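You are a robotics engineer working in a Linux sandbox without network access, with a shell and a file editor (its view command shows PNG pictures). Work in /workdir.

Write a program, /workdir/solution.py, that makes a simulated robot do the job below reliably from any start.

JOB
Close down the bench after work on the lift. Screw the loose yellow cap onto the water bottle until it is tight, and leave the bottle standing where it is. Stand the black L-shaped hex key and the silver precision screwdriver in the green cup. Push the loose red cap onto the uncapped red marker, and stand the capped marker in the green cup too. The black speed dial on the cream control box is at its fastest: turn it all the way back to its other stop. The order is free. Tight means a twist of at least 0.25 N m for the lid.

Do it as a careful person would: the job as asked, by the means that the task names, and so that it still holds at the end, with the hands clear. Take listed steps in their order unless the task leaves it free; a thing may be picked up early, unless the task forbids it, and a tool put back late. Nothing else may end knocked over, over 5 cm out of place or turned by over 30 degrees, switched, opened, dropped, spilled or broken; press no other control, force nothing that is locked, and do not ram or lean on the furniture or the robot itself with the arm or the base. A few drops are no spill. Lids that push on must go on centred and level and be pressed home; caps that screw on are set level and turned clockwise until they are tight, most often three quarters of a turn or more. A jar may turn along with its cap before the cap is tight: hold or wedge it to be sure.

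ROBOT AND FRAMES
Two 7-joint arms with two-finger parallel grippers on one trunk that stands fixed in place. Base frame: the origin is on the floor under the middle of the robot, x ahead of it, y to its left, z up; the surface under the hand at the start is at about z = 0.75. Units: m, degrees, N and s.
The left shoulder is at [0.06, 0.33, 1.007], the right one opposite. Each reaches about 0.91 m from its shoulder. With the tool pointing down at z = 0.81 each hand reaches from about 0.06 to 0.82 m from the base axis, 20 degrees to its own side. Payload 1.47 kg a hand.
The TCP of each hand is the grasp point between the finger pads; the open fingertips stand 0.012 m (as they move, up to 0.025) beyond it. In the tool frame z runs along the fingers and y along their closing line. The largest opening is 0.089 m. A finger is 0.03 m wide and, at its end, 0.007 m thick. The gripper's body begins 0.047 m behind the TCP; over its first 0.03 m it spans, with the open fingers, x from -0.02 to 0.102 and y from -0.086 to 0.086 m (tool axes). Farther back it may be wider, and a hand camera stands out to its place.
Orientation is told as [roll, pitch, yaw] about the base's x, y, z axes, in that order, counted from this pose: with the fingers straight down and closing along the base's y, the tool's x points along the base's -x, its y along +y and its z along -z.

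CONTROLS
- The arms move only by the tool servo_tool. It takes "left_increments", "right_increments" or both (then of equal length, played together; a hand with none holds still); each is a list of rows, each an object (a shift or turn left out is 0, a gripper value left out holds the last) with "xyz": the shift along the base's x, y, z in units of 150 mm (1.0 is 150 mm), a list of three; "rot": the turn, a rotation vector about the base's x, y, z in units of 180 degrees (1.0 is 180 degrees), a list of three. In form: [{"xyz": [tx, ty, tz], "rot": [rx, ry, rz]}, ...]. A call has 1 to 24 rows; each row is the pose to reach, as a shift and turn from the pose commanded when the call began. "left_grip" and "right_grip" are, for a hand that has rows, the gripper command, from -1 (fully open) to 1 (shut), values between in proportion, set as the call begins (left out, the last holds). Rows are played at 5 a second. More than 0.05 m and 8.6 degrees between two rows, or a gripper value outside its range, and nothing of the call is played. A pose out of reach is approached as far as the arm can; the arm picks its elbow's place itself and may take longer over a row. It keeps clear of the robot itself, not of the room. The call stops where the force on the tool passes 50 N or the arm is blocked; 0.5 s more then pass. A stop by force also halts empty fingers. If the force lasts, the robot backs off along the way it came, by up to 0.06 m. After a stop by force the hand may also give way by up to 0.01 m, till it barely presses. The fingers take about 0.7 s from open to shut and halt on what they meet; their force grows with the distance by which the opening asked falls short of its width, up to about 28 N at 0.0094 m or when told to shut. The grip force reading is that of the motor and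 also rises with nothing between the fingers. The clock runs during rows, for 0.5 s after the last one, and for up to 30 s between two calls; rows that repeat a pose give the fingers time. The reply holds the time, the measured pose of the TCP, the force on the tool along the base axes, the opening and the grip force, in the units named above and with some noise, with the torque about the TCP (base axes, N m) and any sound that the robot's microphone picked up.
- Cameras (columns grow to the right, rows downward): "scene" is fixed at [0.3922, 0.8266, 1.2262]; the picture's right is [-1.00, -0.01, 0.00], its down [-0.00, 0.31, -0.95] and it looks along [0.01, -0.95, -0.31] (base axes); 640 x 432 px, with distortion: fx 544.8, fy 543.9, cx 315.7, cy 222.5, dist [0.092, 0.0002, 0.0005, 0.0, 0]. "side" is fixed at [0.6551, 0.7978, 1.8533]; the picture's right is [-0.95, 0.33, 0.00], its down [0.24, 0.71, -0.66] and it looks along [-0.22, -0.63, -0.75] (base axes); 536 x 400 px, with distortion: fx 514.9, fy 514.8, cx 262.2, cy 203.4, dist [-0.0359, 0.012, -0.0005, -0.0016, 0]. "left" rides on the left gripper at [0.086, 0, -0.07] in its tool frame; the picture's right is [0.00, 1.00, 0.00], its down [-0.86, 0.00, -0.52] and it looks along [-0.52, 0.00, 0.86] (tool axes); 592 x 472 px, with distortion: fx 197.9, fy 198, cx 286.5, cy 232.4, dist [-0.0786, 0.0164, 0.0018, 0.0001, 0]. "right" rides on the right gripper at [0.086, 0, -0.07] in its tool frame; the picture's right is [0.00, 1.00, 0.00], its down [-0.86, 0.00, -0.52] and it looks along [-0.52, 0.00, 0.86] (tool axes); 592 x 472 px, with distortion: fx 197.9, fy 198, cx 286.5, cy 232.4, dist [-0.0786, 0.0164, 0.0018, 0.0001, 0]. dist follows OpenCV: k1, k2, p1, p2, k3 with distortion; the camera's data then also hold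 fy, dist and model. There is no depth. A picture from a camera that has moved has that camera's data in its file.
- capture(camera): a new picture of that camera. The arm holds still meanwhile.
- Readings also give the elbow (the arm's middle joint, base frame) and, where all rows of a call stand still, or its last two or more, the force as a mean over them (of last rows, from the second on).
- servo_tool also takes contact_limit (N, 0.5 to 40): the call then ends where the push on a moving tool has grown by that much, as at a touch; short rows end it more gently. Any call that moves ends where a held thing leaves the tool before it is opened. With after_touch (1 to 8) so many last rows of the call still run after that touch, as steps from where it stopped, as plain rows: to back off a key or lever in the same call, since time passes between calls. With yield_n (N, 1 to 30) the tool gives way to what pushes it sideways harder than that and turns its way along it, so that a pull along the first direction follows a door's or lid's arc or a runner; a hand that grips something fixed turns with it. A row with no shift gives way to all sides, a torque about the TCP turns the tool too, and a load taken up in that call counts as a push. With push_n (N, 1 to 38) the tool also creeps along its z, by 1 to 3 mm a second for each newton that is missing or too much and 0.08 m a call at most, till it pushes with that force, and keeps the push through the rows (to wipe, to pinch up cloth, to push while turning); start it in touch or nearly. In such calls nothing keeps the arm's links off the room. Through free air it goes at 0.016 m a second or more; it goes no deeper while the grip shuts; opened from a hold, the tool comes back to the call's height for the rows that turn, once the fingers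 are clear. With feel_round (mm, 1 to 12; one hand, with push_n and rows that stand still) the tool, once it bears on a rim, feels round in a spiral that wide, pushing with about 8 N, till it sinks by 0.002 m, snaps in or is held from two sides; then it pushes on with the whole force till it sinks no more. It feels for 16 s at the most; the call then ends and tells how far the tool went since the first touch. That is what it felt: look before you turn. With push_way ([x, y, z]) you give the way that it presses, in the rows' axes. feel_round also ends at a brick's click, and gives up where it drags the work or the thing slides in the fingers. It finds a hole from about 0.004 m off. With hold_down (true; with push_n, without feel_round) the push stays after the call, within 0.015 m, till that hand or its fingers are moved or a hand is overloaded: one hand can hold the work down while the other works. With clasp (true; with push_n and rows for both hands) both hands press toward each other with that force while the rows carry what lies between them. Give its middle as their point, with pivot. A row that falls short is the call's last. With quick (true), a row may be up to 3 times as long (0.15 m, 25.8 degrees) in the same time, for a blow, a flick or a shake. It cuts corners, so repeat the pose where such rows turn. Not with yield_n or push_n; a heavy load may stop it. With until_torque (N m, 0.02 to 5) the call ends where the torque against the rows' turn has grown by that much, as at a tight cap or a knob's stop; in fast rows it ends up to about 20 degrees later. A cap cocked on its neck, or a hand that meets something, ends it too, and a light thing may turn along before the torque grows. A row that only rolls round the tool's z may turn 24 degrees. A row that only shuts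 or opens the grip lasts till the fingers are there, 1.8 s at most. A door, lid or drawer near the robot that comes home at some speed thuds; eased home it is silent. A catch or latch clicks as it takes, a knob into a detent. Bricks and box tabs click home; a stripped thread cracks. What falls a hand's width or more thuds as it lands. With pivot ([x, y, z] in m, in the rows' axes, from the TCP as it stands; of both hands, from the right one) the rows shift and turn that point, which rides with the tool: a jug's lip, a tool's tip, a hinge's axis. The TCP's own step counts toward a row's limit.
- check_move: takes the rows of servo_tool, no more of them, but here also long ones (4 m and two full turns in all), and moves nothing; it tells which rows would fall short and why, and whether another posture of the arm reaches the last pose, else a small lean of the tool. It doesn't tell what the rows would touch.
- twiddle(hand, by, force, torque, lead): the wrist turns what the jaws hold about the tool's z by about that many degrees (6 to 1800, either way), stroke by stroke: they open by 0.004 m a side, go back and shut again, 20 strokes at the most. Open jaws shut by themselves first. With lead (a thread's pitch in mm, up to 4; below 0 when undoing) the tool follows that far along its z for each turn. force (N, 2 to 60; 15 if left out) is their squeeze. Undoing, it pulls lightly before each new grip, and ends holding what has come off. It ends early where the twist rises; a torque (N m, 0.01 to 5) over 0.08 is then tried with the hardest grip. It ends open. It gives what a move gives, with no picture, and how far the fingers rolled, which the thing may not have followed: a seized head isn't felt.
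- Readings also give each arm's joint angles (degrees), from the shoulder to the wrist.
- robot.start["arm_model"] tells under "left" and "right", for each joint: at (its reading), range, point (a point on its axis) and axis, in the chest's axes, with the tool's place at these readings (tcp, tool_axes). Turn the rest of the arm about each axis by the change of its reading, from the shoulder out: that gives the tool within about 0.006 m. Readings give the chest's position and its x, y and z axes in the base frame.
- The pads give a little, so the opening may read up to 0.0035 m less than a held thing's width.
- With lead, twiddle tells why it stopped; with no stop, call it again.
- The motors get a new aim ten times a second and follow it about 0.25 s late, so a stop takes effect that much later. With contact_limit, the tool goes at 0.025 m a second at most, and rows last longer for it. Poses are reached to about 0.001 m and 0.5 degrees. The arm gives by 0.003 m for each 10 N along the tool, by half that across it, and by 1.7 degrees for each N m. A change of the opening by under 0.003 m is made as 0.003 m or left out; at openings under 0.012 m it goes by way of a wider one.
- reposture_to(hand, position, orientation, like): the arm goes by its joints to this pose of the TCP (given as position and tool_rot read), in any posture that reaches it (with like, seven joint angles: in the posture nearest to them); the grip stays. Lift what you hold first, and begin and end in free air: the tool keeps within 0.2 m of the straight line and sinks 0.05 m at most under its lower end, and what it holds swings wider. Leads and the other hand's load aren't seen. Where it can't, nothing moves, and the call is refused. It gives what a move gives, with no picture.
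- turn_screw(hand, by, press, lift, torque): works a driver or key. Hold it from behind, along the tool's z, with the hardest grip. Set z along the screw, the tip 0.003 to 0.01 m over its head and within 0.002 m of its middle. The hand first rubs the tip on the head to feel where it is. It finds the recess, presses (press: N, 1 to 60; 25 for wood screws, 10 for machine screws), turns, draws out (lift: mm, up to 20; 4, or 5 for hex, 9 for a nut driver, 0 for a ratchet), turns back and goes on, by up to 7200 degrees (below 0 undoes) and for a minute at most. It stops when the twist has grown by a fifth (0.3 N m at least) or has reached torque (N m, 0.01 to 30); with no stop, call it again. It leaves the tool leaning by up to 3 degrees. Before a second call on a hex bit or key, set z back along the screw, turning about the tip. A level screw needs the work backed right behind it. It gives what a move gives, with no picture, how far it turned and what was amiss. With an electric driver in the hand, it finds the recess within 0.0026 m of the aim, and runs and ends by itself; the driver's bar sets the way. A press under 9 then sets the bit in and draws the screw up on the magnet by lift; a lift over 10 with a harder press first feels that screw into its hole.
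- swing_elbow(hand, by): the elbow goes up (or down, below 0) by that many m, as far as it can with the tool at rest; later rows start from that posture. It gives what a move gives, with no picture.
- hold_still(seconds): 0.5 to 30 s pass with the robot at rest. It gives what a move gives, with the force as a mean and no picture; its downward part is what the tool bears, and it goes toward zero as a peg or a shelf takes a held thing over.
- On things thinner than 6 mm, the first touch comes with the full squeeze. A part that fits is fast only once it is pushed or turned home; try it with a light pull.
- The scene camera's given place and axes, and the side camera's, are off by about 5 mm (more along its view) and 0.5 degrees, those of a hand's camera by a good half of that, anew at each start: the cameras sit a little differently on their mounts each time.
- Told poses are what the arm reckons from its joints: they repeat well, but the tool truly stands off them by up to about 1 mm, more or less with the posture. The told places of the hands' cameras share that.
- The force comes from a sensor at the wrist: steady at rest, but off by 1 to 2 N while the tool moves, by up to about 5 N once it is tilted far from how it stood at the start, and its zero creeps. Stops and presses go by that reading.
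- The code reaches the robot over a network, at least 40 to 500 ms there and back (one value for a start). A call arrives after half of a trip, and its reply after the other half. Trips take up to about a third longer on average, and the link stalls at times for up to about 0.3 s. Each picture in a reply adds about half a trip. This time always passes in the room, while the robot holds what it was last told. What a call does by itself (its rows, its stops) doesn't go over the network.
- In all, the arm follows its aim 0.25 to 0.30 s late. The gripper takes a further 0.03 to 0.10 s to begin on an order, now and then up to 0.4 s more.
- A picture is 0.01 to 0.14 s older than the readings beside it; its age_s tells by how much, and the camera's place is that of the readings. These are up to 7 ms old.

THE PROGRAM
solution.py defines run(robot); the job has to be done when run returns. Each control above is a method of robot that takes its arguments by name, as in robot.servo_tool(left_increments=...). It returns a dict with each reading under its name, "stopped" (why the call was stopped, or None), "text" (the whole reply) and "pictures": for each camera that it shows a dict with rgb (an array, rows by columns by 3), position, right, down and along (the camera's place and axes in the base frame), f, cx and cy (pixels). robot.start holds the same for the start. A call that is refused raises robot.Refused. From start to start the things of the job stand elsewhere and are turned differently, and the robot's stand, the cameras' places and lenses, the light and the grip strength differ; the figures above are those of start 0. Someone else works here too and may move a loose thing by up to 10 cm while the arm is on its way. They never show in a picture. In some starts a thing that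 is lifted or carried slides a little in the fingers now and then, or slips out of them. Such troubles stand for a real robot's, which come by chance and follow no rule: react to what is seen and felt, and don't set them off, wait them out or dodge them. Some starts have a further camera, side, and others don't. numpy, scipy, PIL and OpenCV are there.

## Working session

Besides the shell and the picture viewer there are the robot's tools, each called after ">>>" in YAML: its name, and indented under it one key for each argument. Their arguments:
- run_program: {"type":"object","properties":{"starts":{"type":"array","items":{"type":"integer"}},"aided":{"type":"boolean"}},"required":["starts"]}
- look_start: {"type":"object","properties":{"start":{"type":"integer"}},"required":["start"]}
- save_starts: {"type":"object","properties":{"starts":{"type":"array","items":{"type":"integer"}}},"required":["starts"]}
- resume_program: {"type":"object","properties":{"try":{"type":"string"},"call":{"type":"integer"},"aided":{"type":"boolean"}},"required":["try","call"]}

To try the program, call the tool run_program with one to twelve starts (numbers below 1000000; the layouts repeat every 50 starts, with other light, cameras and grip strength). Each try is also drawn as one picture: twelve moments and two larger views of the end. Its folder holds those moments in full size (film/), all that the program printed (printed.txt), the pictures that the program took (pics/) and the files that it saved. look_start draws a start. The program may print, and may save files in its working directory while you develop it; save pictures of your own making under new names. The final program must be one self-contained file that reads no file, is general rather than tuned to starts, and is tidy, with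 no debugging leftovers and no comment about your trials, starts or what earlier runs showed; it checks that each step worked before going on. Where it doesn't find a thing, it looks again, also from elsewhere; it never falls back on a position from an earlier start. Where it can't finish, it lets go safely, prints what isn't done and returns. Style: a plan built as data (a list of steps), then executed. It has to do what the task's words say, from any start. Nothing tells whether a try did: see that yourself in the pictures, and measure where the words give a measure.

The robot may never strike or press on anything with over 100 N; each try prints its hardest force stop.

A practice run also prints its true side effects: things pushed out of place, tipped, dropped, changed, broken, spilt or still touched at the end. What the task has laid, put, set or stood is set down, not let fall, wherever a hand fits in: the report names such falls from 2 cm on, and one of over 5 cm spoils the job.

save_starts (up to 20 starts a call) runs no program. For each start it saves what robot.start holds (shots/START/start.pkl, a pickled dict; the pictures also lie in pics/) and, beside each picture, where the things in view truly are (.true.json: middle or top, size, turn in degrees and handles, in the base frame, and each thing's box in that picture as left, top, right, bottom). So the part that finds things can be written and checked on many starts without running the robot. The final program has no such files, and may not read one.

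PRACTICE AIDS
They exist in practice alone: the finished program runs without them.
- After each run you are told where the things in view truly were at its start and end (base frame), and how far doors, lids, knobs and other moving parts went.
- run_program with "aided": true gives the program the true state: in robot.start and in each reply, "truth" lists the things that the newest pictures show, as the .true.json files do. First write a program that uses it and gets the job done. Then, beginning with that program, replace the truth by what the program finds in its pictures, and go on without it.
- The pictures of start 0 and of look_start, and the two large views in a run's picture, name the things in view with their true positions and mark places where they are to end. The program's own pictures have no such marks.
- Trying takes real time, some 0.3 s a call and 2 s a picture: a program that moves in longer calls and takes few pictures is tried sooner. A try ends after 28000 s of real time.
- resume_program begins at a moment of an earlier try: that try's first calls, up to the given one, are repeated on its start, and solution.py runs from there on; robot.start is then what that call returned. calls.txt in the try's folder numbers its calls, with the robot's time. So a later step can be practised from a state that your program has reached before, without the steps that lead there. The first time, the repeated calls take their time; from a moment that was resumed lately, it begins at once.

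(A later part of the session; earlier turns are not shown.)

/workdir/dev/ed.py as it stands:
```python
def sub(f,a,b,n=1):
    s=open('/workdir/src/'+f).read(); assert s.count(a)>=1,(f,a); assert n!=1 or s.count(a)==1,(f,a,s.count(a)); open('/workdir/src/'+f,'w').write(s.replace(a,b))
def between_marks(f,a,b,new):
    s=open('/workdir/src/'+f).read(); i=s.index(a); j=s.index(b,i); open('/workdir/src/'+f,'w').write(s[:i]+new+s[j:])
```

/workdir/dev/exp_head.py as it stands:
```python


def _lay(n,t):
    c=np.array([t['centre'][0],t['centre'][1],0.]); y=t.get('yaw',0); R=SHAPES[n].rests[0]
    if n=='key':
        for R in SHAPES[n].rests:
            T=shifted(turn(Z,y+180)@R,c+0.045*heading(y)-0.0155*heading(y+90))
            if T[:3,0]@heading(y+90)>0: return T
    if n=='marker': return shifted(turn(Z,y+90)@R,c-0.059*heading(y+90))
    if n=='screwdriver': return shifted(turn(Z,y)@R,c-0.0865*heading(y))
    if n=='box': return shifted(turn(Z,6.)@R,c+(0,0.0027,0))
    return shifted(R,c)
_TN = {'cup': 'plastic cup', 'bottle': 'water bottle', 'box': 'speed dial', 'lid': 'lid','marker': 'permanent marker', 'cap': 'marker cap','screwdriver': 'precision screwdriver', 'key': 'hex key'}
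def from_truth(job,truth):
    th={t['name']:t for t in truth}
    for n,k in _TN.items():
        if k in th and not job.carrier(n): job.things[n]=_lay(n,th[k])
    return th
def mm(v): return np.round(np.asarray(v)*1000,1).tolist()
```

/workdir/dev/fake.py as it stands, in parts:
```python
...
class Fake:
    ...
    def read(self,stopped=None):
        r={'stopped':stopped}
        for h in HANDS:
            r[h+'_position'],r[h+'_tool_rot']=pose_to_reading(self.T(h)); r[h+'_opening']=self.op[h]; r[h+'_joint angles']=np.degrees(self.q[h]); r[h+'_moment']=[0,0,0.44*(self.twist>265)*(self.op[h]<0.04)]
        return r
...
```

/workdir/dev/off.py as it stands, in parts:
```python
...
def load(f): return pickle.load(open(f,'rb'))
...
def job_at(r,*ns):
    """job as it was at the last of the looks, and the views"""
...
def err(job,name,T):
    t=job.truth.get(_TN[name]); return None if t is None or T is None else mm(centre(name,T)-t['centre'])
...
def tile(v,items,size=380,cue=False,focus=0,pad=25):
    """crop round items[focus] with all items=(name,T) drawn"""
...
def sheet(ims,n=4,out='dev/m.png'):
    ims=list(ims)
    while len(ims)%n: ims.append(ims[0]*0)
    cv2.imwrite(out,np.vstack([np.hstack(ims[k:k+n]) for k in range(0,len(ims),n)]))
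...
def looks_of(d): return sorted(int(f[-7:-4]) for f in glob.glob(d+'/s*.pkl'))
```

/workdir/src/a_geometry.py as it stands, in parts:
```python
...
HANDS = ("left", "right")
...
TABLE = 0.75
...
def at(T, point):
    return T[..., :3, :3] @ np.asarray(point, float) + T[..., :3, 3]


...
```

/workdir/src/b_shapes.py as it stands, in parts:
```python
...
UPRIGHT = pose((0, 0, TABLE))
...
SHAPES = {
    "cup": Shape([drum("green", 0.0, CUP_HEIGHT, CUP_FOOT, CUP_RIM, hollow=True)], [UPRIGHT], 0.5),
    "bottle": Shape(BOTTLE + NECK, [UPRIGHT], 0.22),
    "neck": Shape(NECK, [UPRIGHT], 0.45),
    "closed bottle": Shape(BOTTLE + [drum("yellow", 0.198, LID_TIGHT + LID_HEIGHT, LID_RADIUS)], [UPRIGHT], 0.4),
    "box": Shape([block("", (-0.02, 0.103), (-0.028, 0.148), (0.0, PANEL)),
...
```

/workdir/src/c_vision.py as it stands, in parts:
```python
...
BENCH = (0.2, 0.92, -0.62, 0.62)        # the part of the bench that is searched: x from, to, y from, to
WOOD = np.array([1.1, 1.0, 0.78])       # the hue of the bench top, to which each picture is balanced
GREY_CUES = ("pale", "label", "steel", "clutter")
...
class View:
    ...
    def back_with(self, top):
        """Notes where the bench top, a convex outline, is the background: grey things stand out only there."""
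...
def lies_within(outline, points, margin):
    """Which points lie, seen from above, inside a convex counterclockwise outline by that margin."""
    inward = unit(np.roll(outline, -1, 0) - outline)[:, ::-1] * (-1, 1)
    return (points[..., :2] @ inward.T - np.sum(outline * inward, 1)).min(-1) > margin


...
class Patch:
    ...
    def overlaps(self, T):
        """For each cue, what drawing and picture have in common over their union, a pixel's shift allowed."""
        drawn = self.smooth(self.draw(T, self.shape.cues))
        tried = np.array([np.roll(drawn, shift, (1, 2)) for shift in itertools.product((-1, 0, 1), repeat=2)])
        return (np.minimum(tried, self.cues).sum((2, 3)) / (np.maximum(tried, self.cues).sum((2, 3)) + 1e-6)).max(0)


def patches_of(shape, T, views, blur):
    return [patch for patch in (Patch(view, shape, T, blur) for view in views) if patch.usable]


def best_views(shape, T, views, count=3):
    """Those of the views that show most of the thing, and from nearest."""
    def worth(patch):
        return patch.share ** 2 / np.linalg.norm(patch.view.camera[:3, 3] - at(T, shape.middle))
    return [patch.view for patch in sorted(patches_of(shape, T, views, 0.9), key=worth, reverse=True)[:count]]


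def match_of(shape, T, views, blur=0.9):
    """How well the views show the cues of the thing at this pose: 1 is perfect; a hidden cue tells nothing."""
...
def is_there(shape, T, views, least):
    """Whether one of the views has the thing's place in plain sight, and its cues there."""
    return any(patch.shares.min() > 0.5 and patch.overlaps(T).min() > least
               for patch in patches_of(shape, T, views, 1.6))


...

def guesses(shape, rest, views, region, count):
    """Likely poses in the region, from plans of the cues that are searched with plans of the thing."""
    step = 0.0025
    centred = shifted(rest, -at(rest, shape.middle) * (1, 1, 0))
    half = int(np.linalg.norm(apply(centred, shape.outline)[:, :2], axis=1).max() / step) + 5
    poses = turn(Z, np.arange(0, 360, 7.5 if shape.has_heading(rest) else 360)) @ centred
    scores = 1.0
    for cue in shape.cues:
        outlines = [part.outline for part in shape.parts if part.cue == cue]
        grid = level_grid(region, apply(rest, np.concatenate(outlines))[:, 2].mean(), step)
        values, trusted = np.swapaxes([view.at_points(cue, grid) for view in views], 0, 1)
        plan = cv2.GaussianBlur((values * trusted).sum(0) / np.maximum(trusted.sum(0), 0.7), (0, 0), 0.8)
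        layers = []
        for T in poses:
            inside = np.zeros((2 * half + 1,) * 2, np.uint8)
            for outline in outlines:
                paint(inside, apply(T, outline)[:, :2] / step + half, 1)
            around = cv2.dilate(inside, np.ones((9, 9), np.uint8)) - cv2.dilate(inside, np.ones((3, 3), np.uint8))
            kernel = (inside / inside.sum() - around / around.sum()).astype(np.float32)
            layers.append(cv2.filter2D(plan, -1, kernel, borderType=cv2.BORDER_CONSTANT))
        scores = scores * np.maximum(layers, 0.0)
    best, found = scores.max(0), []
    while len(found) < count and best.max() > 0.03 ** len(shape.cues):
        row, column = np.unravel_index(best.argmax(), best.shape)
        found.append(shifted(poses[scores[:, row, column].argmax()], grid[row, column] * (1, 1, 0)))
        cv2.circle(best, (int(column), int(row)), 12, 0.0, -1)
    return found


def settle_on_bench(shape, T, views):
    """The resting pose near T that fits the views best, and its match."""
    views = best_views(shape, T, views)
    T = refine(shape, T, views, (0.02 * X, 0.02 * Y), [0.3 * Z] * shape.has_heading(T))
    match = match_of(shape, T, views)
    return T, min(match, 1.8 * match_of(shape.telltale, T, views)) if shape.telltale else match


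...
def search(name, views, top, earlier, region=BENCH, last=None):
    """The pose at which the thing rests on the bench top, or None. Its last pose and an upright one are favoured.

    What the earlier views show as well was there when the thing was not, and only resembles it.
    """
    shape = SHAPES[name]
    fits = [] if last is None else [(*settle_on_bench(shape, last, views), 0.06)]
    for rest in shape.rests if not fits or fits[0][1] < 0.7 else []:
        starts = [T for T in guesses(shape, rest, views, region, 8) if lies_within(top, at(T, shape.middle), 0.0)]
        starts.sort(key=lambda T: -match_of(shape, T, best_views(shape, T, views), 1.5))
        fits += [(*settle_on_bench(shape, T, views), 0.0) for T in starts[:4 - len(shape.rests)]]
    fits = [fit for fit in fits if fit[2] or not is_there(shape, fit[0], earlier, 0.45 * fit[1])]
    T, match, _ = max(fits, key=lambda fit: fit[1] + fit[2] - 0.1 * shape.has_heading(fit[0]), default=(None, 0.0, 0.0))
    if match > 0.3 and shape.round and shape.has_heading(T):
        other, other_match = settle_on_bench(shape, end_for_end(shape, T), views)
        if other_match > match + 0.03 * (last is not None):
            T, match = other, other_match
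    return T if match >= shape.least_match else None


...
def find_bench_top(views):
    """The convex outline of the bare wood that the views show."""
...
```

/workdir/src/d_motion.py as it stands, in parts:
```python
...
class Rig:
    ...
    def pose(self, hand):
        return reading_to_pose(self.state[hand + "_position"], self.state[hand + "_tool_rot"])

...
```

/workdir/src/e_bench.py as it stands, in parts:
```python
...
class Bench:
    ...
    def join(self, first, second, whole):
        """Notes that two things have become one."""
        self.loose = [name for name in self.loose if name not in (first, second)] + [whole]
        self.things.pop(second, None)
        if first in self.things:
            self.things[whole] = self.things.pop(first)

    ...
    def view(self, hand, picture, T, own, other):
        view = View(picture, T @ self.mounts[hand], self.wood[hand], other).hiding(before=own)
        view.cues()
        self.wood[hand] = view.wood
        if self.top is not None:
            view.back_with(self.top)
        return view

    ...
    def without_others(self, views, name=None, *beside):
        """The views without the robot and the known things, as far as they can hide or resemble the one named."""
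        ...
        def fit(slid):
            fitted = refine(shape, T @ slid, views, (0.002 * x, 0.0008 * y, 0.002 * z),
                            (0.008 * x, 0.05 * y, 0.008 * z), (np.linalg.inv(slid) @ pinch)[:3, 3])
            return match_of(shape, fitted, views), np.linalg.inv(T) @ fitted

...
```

View /workdir/dev/m.png

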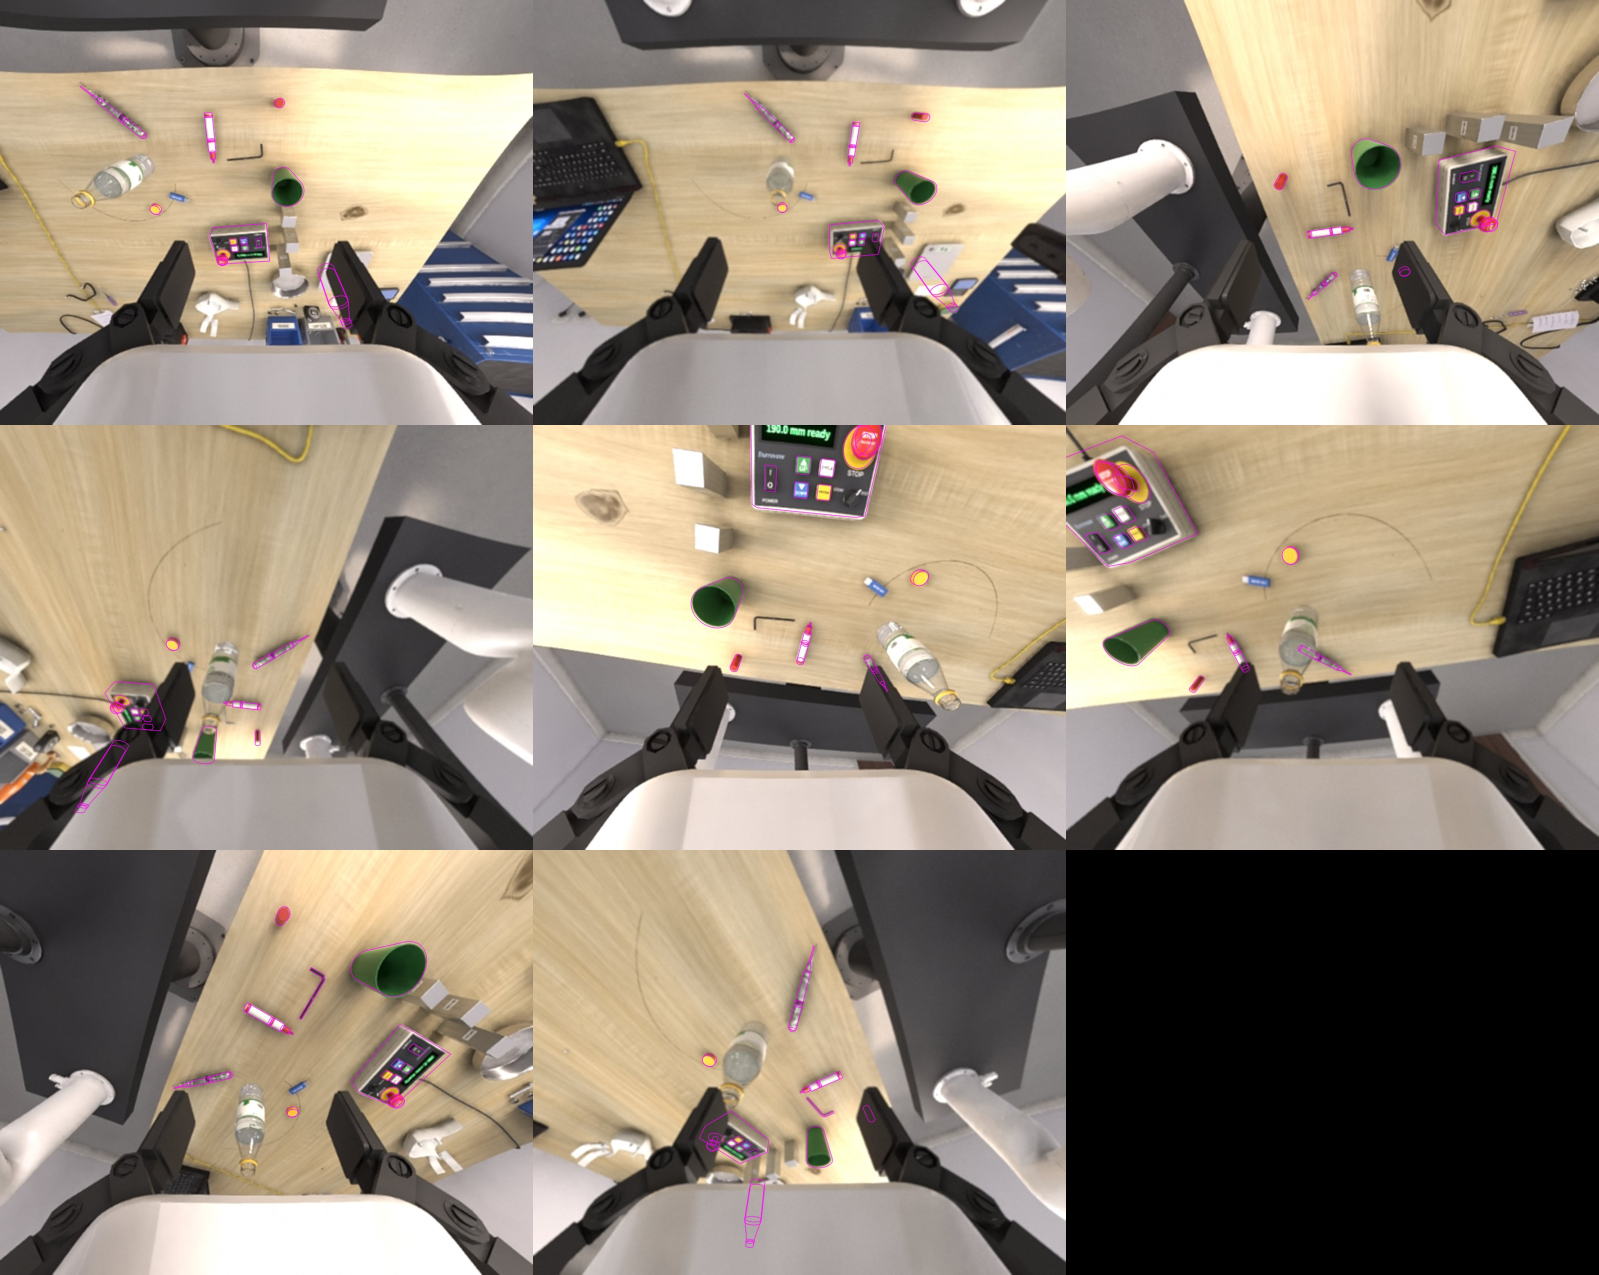

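```bash
cd /workdir; cat > dev/t1.py <<'E'
exec(open('dev/off.py').read())
r='022_start7'
job,v=job_at(r,0,900,4,8,11,14,17)
v=v[:6]
for w in v: w.back_with(job.top)
allth=dict(job.things)
job.things={k:allth[k] for k in ('cup','box')}
views=job.without_others(v,'bottle'); shape=SHAPES['bottle']
for T in guesses(shape,UPRIGHT,views,BENCH,8):
    m=match_of(shape, T, best_views(shape, T, views), 1.5); T2,m2=settle_on_bench(shape,T,views)
    print(mm(T[:3,3]),lies_within(job.top,at(T,shape.middle),0),'%.2f'%m,mm(T2[:3,3]),'%.2f'%m2,[(p.shares.round(2).tolist(),p.overlaps(T2).round(2).tolist()) for p in patches_of(shape,T2,best_views(shape,T2,views),0.9)])
T=pose((0.464,-0.097,TABLE))
print([(p.shares.round(2).tolist(),p.overlaps(T).round(2).tolist()) for p in patches_of(shape,T,views,0.9)])
sheet([tile(w,[('bottle',T)],260,c) for c in (0,1) for w in views],6)
E
python dev/t1.py
```

```text
[867.5, 470.0, 750.0] True 0.42 [878.5, 480.7, 750.0] 0.52 [([0.77, 0.56], [0.5400000214576721, 0.5099999904632568])]
[467.5, -90.0, 750.0] True 0.37 [465.1, -91.9, 750.0] 0.43 [([1.0, 1.0], [0.4300000071525574, 0.33000001311302185]), ([1.0, 1.0], [0.7300000190734863, 0.6100000143051147]), ([0.91, 1.0], [0.4000000059604645, 0.11999999731779099])]
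[870.0, 440.0, 750.0] True 0.12 [890.4, 467.2, 750.0] 0.26 [([0.66, 0.35], [0.5600000023841858, 0.3100000023841858]), ([0.35, 0.44], [0.33000001311302185, 0.0])]
[465.0, -120.0, 750.0] True 0.23 [461.2, -108.6, 750.0] 0.29 [([1.0, 1.0], [0.38999998569488525, 0.2199999988079071]), ([1.0, 0.96], [0.6499999761581421, 0.05999999865889549]), ([1.0, 1.0], [0.6100000143051147, 0.18000000715255737])]
[902.5, 212.5, 750.0] True 0.04 [900.1, 215.7, 750.0] 0.05 [([0.86, 1.0], [0.0, 0.0]), ([0.59, 0.04], [0.23999999463558197, 0.6200000047683716]), ([0.25, 0.0], [0.019999999552965164, 0.0])]
[472.5, -220.0, 750.0] True 0.01 [471.6, -218.3, 750.0] 0.01 [([1.0, 1.0], [0.11999999731779099, 0.0]), ([1.0, 1.0], [0.0, 0.0]), ([0.98, 1.0], [0.0, 0.0])]
[507.5, -30.0, 750.0] True 0.01 [504.9, -33.0, 750.0] 0.01 [([1.0, 1.0], [0.38999998569488525, 0.0]), ([1.0, 1.0], [0.009999999776482582, 0.0]), ([0.96, 1.0], [0.09000000357627869, 0.0])]
[502.5, -172.5, 750.0] True 0.03 [502.1, -172.0, 750.0] 0.03 [([0.97, 1.0], [0.0, 0.0]), ([1.0, 1.0], [0.009999999776482582, 0.3499999940395355]), ([0.98, 1.0], [0.0, 0.0])]
[([1.0, 1.0], [0.7799999713897705, 0.7200000286102295]), ([0.91, 1.0], [0.4000000059604645, 0.11999999731779099]), ([1.0, 0.2], [0.6800000071525574, 0.800000011920929]), ([1.0, 0.67], [0.6100000143051147, 0.28999999165534973]), ([1.0, 1.0], [0.699999988079071, 0.7099999785423279]), ([1.0, 1.0], [0.4399999976158142, 0.6000000238418579])]
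```

View /workdir/dev/m.png

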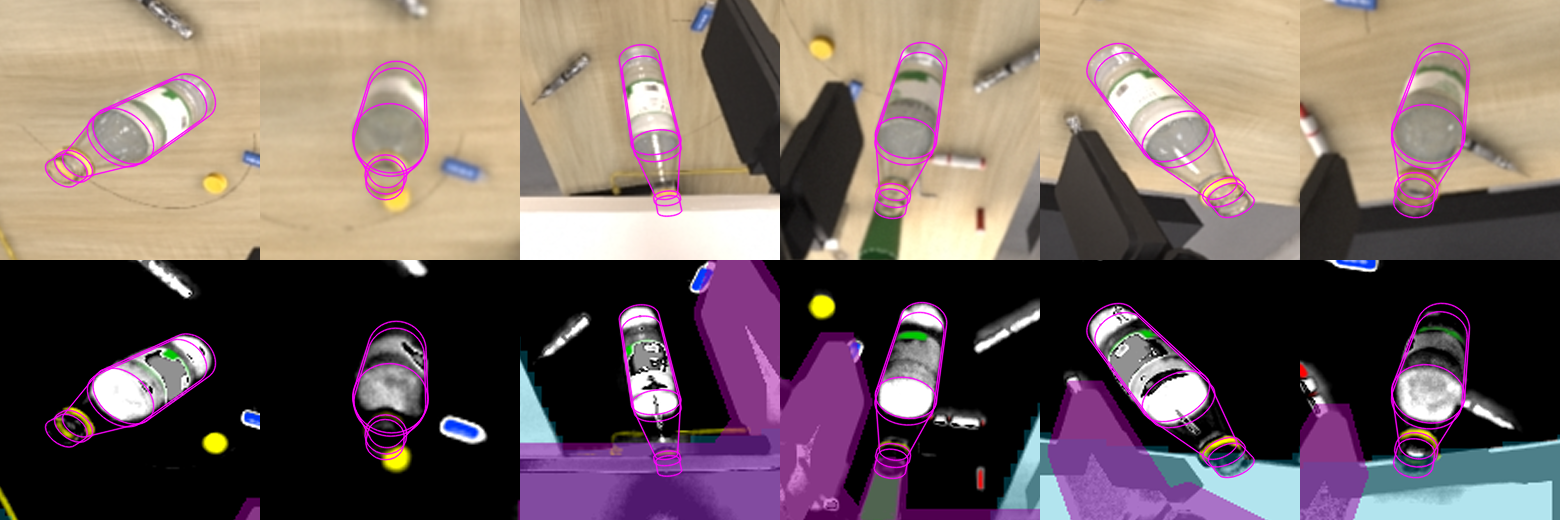

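```bash
cd /workdir; ls dev; for d in runs/*; do n=$(ls $d | grep -c '^s[0-9]*.pkl'); [ $n -gt 0 ] && echo -n "$(basename $d):$n "; done; echo; du -sh runs; df -h . | tail -1; cat dev/exp_head.py
```

```text
L
base0.py
c_vision_old.py
cal.py
cal2.py
cal3.py
cal4.py
debug.py
e1.py
e2.py
e3.py
ed.py
ev.py
exp_head.py
f1.txt
f2.txt
fake.py
kin.py
m.png
mont.py
off.py
rect.py
rig0.py
sheet.png
sheet.py
t1.py
t2.py
t3.py
t4.py
tab.py
v1.py
v2.py
v3.py
v4.py
007_start0:1 010_start0:6 011_start0:98 017_start0:155 017_start1:253 018_start0:44 018_start2:35 020_start2:129 020_start3:49 020_start4:65 020_start5:161 022_start2:45 022_start5:49 022_start6:114 022_start7:97 022_start8:67 022_start9:59 
2.5G	runs
/dev/vda        252G  4.0G   78G   5% /


def _lay(n,t):
    c=np.array([t['centre'][0],t['centre'][1],0.]); y=t.get('yaw',0); R=SHAPES[n].rests[0]
    if n=='key':
        for R in SHAPES[n].rests:
            T=shifted(turn(Z,y+180)@R,c+0.045*heading(y)-0.0155*heading(y+90))
            if T[:3,0]@heading(y+90)>0: return T
    if n=='marker': return shifted(turn(Z,y+90)@R,c-0.059*heading(y+90))
    if n=='screwdriver': return shifted(turn(Z,y)@R,c-0.0865*heading(y))
    if n=='box': return shifted(turn(Z,6.)@R,c+(0,0.0027,0))
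    return shifted(R,c)
_TN = {'cup': 'plastic cup', 'bottle': 'water bottle', 'box': 'speed dial', 'lid': 'lid','marker': 'permanent marker', 'cap': 'marker cap','screwdriver': 'precision screwdriver', 'key': 'hex key'}
def from_truth(job,truth):
    th={t['name']:t for t in truth}
    for n,k in _TN.items():
        if k in th and not job.carrier(n): job.things[n]=_lay(n,th[k])
    return th
def mm(v): return np.round(np.asarray(v)*1000,1).tolist()
```

```bash
cd /workdir; head -40 dev/ev.py; ls runs; ls runs/015_start7 | head -20; cat dev/v4.py | head -40
```

```text
import sys,pickle,json,glob,time
exec(''.join(open(f).read() for f in sorted(glob.glob('src/[abc]_*.py'))))
def load(f): return pickle.load(open(f,'rb'))
def hand_view(s,h,mount):
    T=reading_to_pose(s[h+'_position'],s[h+'_tool_rot']); v=View(s['pictures'][h],T@mount)
    v.hide([apply(T,p) for p in gripper_outlines(s[h+'_opening'])]); return v
def mount_of(s,h):
    T=reading_to_pose(s[h+'_position'],s[h+'_tool_rot']); c=s['pictures'][h]
    return find_mount([c],np.linalg.inv(T)@told_camera(c),s[h+'_opening'])
def truth_of(i):
    th={}
    for f in glob.glob(f'shots/{i}/pics/*.true.json'):
        for t in json.load(open(f))['things']: th[t['name']]=t
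    th['lid']={'centre':list(np.array(th['marker cap']['centre'])+[0.28,-0.361,0]),'yaw':0}
    return th
NAMES={'cup':'plastic cup','bottle':'water bottle','box':'speed dial','lid':'lid','marker':'permanent marker','cap':'marker cap','screwdriver':'precision screwdriver','key':'hex key'}
def cue_image(v):
    m=v.cues(); im=np.zeros(v.rgb.shape,np.float32)
    for k,c in(('steel',(110,110,110)),('pale',(145,145,145)),('red',(0,0,255)),('yellow',(0,255,255)),('green',(0,200,0)),('blue',(255,60,0))): im+=m[k][...,None]*np.array(c)
    im[v.seen==0]=im[v.seen==0]*0.5+(80,0,80); return im.clip(0,255).astype(np.uint8)
003_start0
004_start0
005_start0
006_start0
007_start0
008_start0
009_start0
010_start0
011_start0
012_start0
013_start0
014_start1
014_start2
014_start3
014_start4
015_start10
015_start11
015_start12
015_start5
015_start6
015_start7
015_start8
015_start9
016_start0
017_start0
017_start1
018_start0
018_start2
019_start2
020_start2
020_start3
020_start4
020_start5
021_start2
022_start2
022_start5
022_start6
022_start7
022_start8
022_start9
calls.txt
film
film.png
pics
printed.txt
solution.py
exec(open('dev/ev.py').read())
exec(open('dev/v2.py').read().split('for i in ids')[0].split('\n',3)[3])
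def crop(v,n,T,size=200):
    sh=SHAPES[n]; px=v.project(apply(T,sh.outline)); c=(px.min(0)+px.max(0))/2; r=np.ptp(px,axis=0).max()/2+8
    k=size/(2*r); M=np.array([[k,0,size/2-k*c[0]],[0,k,size/2-k*c[1]]])
    a=cv2.warpAffine(v.picture['rgb'][...,::-1].copy(),M,(size,size),flags=cv2.INTER_CUBIC); b=cv2.warpAffine(cue_image(v),M,(size,size),flags=cv2.INTER_NEAREST)
    for p in sh.parts:
        if p.cue: cv2.polylines(b,[cv2.convexHull((v.project(apply(T,p.outline))@M[:,:2].T+M[:,2]).astype(np.int32))],True,(255,128,255),1)
    return np.vstack([a,b])
if __name__=='__main__':
  ims=[]
  for a in sys.argv[1:]:
    n,i,h=a.split(','); i=int(i); h='left' if h=='1' else 'right'
    s=load(f'shots/{i}/start.pkl'); th=truth_of(i); v=hand_view(s,h,mount_of(s,h))
    p,y=true_ref(n,th[NAMES[n]]); sh=SHAPES[n]
    T0=shifted(turn(Z,y or 0)@sh.rests[0],p*(1,1,0))
    if n=='key' and T0[:3,0]@heading(y-90)<0: T0=shifted(turn(Z,y or 0)@sh.rests[1],p*(1,1,0))
    ims.append(crop(v,n,T0))
  while len(ims)%7: ims.append(ims[0]*0)
  cv2.imwrite('dev/m.png',np.vstack([np.hstack(ims[k:k+7]) for k in range(0,len(ims),7)]))
```

```bash
cd /workdir; cat > dev/surv.py <<'E'
"""Offline re-run of the first survey on stored runs."""
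exec(open('dev/off.py').read())
runs=sys.argv[1:] or [d[5:] for d in sorted(glob.glob('runs/*')) if d[5:8]>='017' and glob.glob(d+'/s900.pkl')]
for r in runs:
    ns=[n for n in looks_of('runs/'+r) if n not in (0,900)]
    first=[0,900]+ns[:4]
    ds=[load(f'runs/{r}/s%03d.pkl'%n) for n in first+ns[4:6]]
    job,_=job_at(r,ns[4]); job.things={}; job.held={}; job.in_cup={}; job.earlier=[]; job.wood=dict.fromkeys(HANDS,WOOD)
    job.truth={}
    for d in ds[:6]: job.truth.update(d['truth'])
    job.top=None; views=[job.view(*d['stance']) for d in ds[:6]]
    job.top=find_bench_top(job.without_others(views))
    for v in views: v.back_with(job.top)
    out=[]
    for name in job.loose:
        vs=job.without_others(views,name); T=search(name,vs,job.top,[])
        if T is None: out.append(name[:3]+' NONE'); continue
        job.things[name]=T; e=err(job,name,T); e=-1 if e is None else np.linalg.norm(e[:2]); bv=best_views(SHAPES[name],T,vs)
        out.append('%s %.2f/%d%s'%(name[:3],match_of(SHAPES[name],T,bv),len(bv),' ERR%.0f'%e if e>6 else ' ?'*(e<0)))
    print(r,' '.join(out),flush=True)
E
python dev/surv.py
```

```text
Traceback (most recent call last):
  File "/workdir/dev/surv.py", line 19, in <module>
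    out.append('%s %.2f/%d%s'%(name[:3],match_of(SHAPES[name],T,bv),len(bv),' ERR%.0f'%e if e>6 else ' ?'*(e<0)))
                                                                                                     ~~~~^^~~~~
TypeError: can't multiply sequence by non-int of type 'numpy.bool'
```

```bash
cd /workdir; sed -i "s/' ?'\*(e<0)/' ?'*int(e<0)/" dev/surv.py; time python dev/surv.py
```

```text
017_start0 cup 0.89/3 box 0.70/3 bot 0.58/3 mar 0.59/3 lid 0.91/3 cap 0.80/3 scr 0.74/3 key 0.74/3
017_start1 cup 0.94/3 box 0.68/3 bot 0.54/3 mar 0.55/3 lid 0.93/3 cap 0.81/3 scr 0.83/3 key 0.81/3
018_start0 cup 0.89/3 box 0.70/3 bot 0.57/3 mar 0.59/3 lid 0.90/3 cap 0.80/3 scr 0.74/3 key 0.74/3
018_start2 cup 0.91/3 box 0.66/3 bot 0.45/3 mar 0.66/3 lid 0.91/3 cap 0.81/3 scr 0.71/3 key 0.82/3
020_start2 cup 0.91/3 box 0.67/3 bot 0.45/3 mar 0.65/3 lid 0.90/3 cap 0.81/3 scr 0.72/3 key 0.82/3
020_start3 cup 0.92/3 box 0.68/3 bot 0.63/3 mar 0.55/3 lid 0.88/3 cap 0.76/3 scr 0.74/3 key 0.80/3
020_start4 cup 0.93/3 box 0.70/3 bot 0.60/3 mar 0.71/3 lid 0.91/3 cap 0.83/3 scr 0.73/3 key 0.76/3
020_start5 cup 0.91/3 box 0.65/3 bot 0.38/3 ERR9 mar 0.59/3 lid 0.91/3 cap 0.82/3 scr 0.71/3 key 0.77/3
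022_start2 cup 0.91/3 box 0.67/3 bot 0.47/3 mar 0.66/3 lid 0.91/3 cap 0.82/3 scr 0.72/3 key 0.82/3
022_start5 cup 0.92/3 box 0.66/3 bot 0.38/3 ERR9 mar 0.60/3 lid 0.90/3 cap 0.83/3 scr 0.71/3 key 0.78/3
022_start6 cup 0.90/3 box 0.69/3 bot 0.57/3 mar 0.55/3 lid 0.89/3 cap 0.82/3 scr 0.68/3 key 0.80/3
022_start7 cup 0.87/3 box 0.74/3 bot 0.52/1 ERR711 mar 0.60/3 lid 0.92/3 cap 0.80/3 scr 0.63/3 key NONE
022_start8 cup 0.87/3 box 0.78/3 bot 0.45/3 mar 0.59/3 lid 0.93/3 cap 0.80/3 scr 0.72/3 key 0.81/3
022_start9 cup 0.92/3 box 0.83/3 bot 0.65/3 mar 0.69/3 lid 0.90/3 cap 0.79/3 scr 0.79/3 key 0.81/3
real	2m21.587s
user	2m24.179s
sys	0m3.788s
```

```bash
cd /workdir; python - <<'E'
exec(open('dev/ed.py').read())
f='src/c_vision.py'
sub(f,'''    What the earlier views show as well was there when the thing was not, and only resembles it.
    """''','''    What the earlier views show as well was there when the thing was not, and only resembles it. With no last pose,
    the thing has to be in sight in more than one view.
    """''')
sub(f,'''    fits = [fit for fit in fits if fit[2] or not is_there(shape, fit[0], earlier, 0.45 * fit[1])]
''','''    fits = [fit for fit in fits if fit[2] or not is_there(shape, fit[0], earlier, 0.45 * fit[1])]
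    if last is None:
        fits = [fit for fit in fits if sum(patch.shares.min() for patch in patches_of(shape, fit[0], views, 0.9)) > 1.4]
''')
E
cat > dev/t1.py <<'E'
exec(open('dev/off.py').read())
r='022_start7'
job,v=job_at(r,0,900,4,8,11,14,17)
v=v[:6]
for w in v: w.back_with(job.top)
job.things['bottle']=pose((0.464,-0.097,TABLE))
views=job.without_others(v,'key'); shape=SHAPES['key']
for R in shape.rests:
  for T in guesses(shape,R,views,BENCH,8)[:4]:
    m=match_of(shape, T, best_views(shape, T, views), 1.5); T2,m2=settle_on_bench(shape,T,views)
    bv=best_views(shape,T2,views)
    print(mm(T[:3,3]),'%.2f'%m,mm(T2[:3,3]),'%.2f'%m2,'%.2f %.2f'%(match_of(shape,T2,bv),match_of(shape.telltale,T2,bv)))
T=job_at(r,26)[0].things['key']
sheet([tile(w,[('key',T)],260,c) for c in (0,1) for w in views],6)
E
python dev/t1.py; python dev/surv.py 022_start7
```

```text
[914.9, 615.3, 752.8] 0.11 [912.8, 549.3, 752.8] 0.12 0.14 0.06
[912.9, 285.1, 752.8] 0.29 [925.9, 274.9, 752.8] 0.29 0.29 0.27
[435.2, -562.9, 752.8] 0.45 [435.8, -563.7, 752.8] 0.06 0.54 0.03
[527.4, -562.2, 752.8] 0.56 [523.7, -557.6, 752.8] 0.54 0.58 0.30
[915.4, 614.8, 752.8] 0.10 [898.0, 578.2, 752.8] 0.15 0.15 0.09
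[519.9, -562.9, 752.8] 0.51 [521.2, -560.5, 752.8] 0.13 0.54 0.07
[437.7, -562.2, 752.8] 0.57 [432.4, -566.1, 752.8] 0.54 0.59 0.30
[915.4, 404.8, 752.8] 0.18 [930.7, 381.3, 752.8] 0.24 0.21 0.14
022_start7 cup 0.87/3 box 0.74/3 bot 0.52/1 ERR711 mar 0.60/3 lid 0.92/3 cap 0.80/3 scr 0.63/3 key NONETraceback (most recent call last):
  File "<stdin>", line 3, in <module>
  File "<string>", line 2, in sub
FileNotFoundError: [Errno 2] No such file or directory: '/workdir/src/src/c_vision.py'
```

View /workdir/dev/m.png

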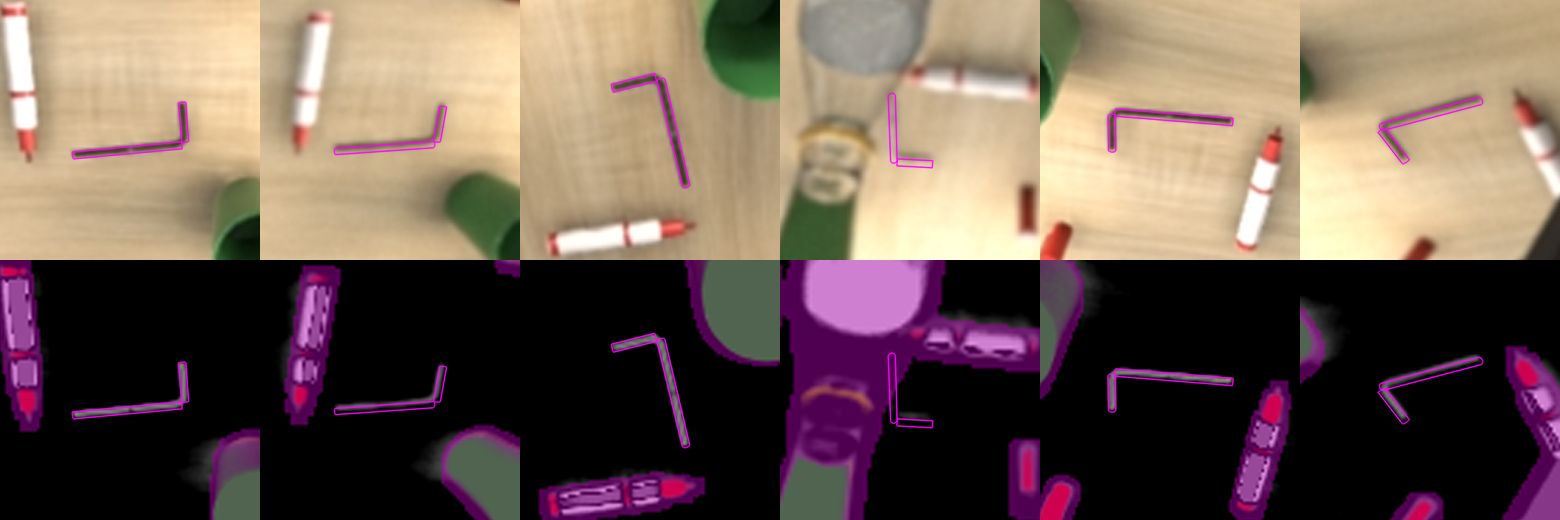

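```bash
cd /workdir; cat dev/ed.py; python - <<'E'
exec(open('dev/ed.py').read())
f='c_vision.py'
sub(f,'''    What the earlier views show as well was there when the thing was not, and only resembles it.
    """''','''    What the earlier views show as well was there when the thing was not, and only resembles it. With no last pose,
    the thing has to be in sight in more than one view.
    """''')
sub(f,'''    fits = [fit for fit in fits if fit[2] or not is_there(shape, fit[0], earlier, 0.45 * fit[1])]
''','''    fits = [fit for fit in fits if fit[2] or not is_there(shape, fit[0], earlier, 0.45 * fit[1])]
    if last is None:
        fits = [fit for fit in fits if sum(patch.shares.min() for patch in patches_of(shape, fit[0], views, 0.9)) > 1.4]
''')
sub(f,'''def guesses(shape, rest, views, region, count):
    """Likely poses in the region, from plans of the cues that are searched with plans of the thing."""''','''def guesses(shape, rest, views, region, top, count):
    """Likely poses in the region, from plans of the cues that are searched with plans of the thing.

    They lie on the bench top within reach; steel lies well inside it, since its dark borders look like steel.
    """''')
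sub(f,'''    best, found = scores.max(0), []
''','''    possible = lies_within(top, grid, 0.025 * ("steel" in shape.cues)) & (np.hypot(*grid.T[:2]).T < WITHIN_REACH)
    best, found = scores.max(0) * possible, []
''')
sub(f,'''        starts = [T for T in guesses(shape, rest, views, region, 8) if lies_within(top, at(T, shape.middle), 0.0)]
''','''        starts = guesses(shape, rest, views, region, top, 8)
''')
sub(f,'''WOOD = np.array''','''WITHIN_REACH = 0.9                      # from the base axis
WOOD = np.array''')
E
sed -i 's/guesses(shape,R,views,BENCH,8)/guesses(shape,R,views,BENCH,job.top,8)/; /^sheet/d' dev/t1.py; python dev/t1.py; python dev/surv.py 022_start7 022_start8 022_start9; dev/L 022_start8 . 75
```

```text
def sub(f,a,b,n=1):
    s=open('/workdir/src/'+f).read(); assert s.count(a)>=1,(f,a); assert n!=1 or s.count(a)==1,(f,a,s.count(a)); open('/workdir/src/'+f,'w').write(s.replace(a,b))
def between_marks(f,a,b,new):
    s=open('/workdir/src/'+f).read(); i=s.index(a); j=s.index(b,i); open('/workdir/src/'+f,'w').write(s[:i]+new+s[j:])
[435.2, -562.9, 752.8] 0.45 [435.8, -563.7, 752.8] 0.06 0.54 0.03
[392.7, -562.9, 752.8] 0.48 [401.1, -567.7, 752.8] 0.46 0.52 0.26
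[467.5, -566.1, 752.8] 0.39 [460.0, -561.6, 752.8] 0.08 0.42 0.04
[825.0, 168.9, 752.8] 0.59 [837.4, 170.6, 752.8] 0.00 0.58 0.00
[519.9, -562.9, 752.8] 0.51 [521.2, -560.5, 752.8] 0.13 0.54 0.07
[487.4, -562.9, 752.8] 0.51 [493.3, -561.2, 752.8] 0.09 0.49 0.05
[441.9, 226.5, 752.8] 0.76 [445.1, 226.9, 752.8] 0.77 0.77 0.81
[552.4, -562.9, 752.8] 0.35 [550.1, -562.1, 752.8] 0.00 0.41 0.00
022_start7 cup 0.87/3 box 0.74/3 bot 0.43/3 mar 0.60/3 lid 0.92/3 cap 0.80/3 scr 0.73/3 key 0.77/3
022_start8 cup 0.87/3 box 0.78/3 bot 0.45/3 mar 0.59/3 lid 0.93/3 cap 0.80/3 scr 0.72/3 key 0.81/3
022_start9 cup 0.92/3 box 0.83/3 bot 0.65/3 mar 0.69/3 lid 0.90/3 cap 0.79/3 scr 0.79/3 key 0.81/3
  0  0 survey
 14  28 close_bottle
 14  28  take lid
 18  49  close_in right lid
 19  49  refit lid at [601,-199,756] err [0.6,0.8,0.5] tilt 0/0
 22  53  refit lid at [601,-199,756] err [0.6,0.8,0.5] tilt 0/0
 25  58  . r 1 rows {right_grip: 1.0} -> [599.8,-199.4,779.5] op 31.7 F [0.1,0.3,0.1] M [-0.06,0.02,0] 
 26  60  hold_bottle left
 41  78  . REFUSED reposture_to was refused: it found no way there; nothing moved ([82,5,7,82,-45,84,79],[103,-25,5,143,-84,89,118],[239,-190,1230],[1
 49  85  neck at [320,-207,856] err [-0.2,2,0.5] tilt 0/0
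 51  91  neck at [318,-207,856] err [-1.7,1.7,0.5] tilt 0/0
 54  97  . l 1 rows {left_grip: 1.0} -> [311.8,-205.6,868.8] op 60.5 F [-2.5,-0.1,-3.7] M [-0.24,-0.51,-0.11] 
 54  97  seat_lid right
 59  106  neck at [319,-208,856] err [-0.9,0.6,-0.5] tilt 0/0
 59  106  load lid match 0.67 at [319,-208,991] err [-0,-1.1,-0.7] tilt 1/0 grip [1.1,-0.7,30.3] [0.02,0.01,-1]
 62  108  load lid match 0.78 at [319,-208,973] err [0.5,-0.8,-0] tilt 1/1 grip [0.3,-0.9,29.8] [0,0.02,-1]
 64  111  . r 13 rows {cl: 3.0} -> [319.2,-207.7,993] op 31.7 F [0,0,0.3] M [0,0.03,0.01] ST4 the force  []
 64  111  sits False [0.3,0.2,213.2] tilt 0.2
 65  116  . r 1 rows {push_n: 8,push_way: [-0,-0,-1],feel_round: 4.0} -> [320.4,-209.1,986.6] op 31.7 F [0.5,0.4,0] M [0,0.05,0.02] ST1 it sank a  []
 67  116  load lid match 0.71 at [321,-210,963] err [0.7,-1.1,0.1] tilt 1/0 grip [0.7,-1.1,30] [0,0.02,-1]
 67  116  sits True [1.7,-1.8,206.6] tilt 0.5
 71  119  lid on neck at [321,-209,964] err [1.1,-0.1,0.6] tilt 0/0
 71  119  sits True [2,-0.6,207.1] tilt 0.3
 71  119  grip_lid right
 75  126  . r 1 rows {right_grip: 1.0} -> [319.4,-208.5,986.2] op 31.7 F [0.1,0,-0.1] M [-0.03,0,0.01] 
 75  126  turned False 0 twist 0.01
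 79  128  lid on neck at [320,-209,963] err [-0.1,0.2,0.5] tilt 0/0
 79  128  sits True [0.9,-0.4,207] tilt 0.3
 79  128  grip_lid right
 83  134  . r 1 rows {right_grip: 1.0} -> [319,-208.4,985.5] op 31.7 F [0,-0.9,0.1] M [-0.04,0.02,0] 
 83  134  turned False 0 twist -0.01
 87  136  lid on neck at [320,-209,963] err [-0.1,0.3,0.5] tilt 0/0
 87  136  sits True [0.9,-0.3,207] tilt 0.2
 87  136  grip_lid right
 91  141  . r 1 rows {right_grip: 1.0} -> [319.8,-208.6,985.9] op 31.7 F [0.2,0.1,0.1] M [0.04,0.02,0.02] 
 91  141  turned False 0 twist 0.01
 95  143  lid on neck at [320,-209,964] err [0.1,0.3,0.5] tilt 0/0
 95  143  sits True [1,-0.3,207] tilt 0.2
 95  143  grip_lid right
 99  149  . r 1 rows {right_grip: 1.0} -> [318.7,-208.7,986.1] op 31.7 F [0,0,-0.3] M [-0.02,-0.01,0.02] 
 99  149  turned False 0 twist 0.01
103  151  lid on neck at [320,-209,964] err [-0.1,0.3,0.5] tilt 0/0
103  151  sits True [0.8,-0.3,207] tilt 0.2
103  151  grip_lid right
107  156  . r 1 rows {right_grip: 1.0} -> [319.1,-208.6,986.2] op 31.7 F [0.3,0,0] M [0.02,0.05,0.01] 
107  156  turned False 0 twist 0.00
111  158  lid on neck at [320,-209,964] err [-0.1,0.4,0.6] tilt 0/0
111  158  sits True [0.8,-0.2,207.1] tilt 0.2
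111  158  grip_lid right
115  163  . r 1 rows {right_grip: 1.0} -> [319.3,-208.7,985.5] op 31.7 F [0.1,-0.4,-0.1] M [0,0,0.01] 
115  163  turned False 0 twist 0.00
117  165  TROUBLE the lid does not get tight
117  165 recover
119  165  lid on neck at [320,-209,964] err [-0,0.3,0.6] tilt 0/0
121  168 close_bottle
121  168  hold_bottle left
131  174  NO ROUTE left 8
131  174  TROUBLE found no way to hold the bottle
131  174 recover
131  174 close_bottle
131  174  hold_bottle left
141  174  NO ROUTE left 8
141  174  TROUBLE found no way to hold the bottle
141  174 recover
141  174 close_bottle
141  174  hold_bottle left
155  174  NO ROUTE left 8
155  174  TROUBLE found no way to hold the bottle
155  174 recover
155  174 let_go
155  174 turn_dial
161  203  refit box at [693,-6,804] err [1.2,-2.7,-0] head 6.0 dialyaw 70.0
161  203  dial True -36.0
165  213  . r 21 rows {until_torque: 0.3} -> [696.8,2.1,831.2] op 10.4 F [1.6,-1.1,-0.2] M [-0.11,-0.04,-0.24] None click []
169  217  refit box at [692,-5,804] err [-0,-1.8,-0] head 5.7 dialyaw 0.0
```

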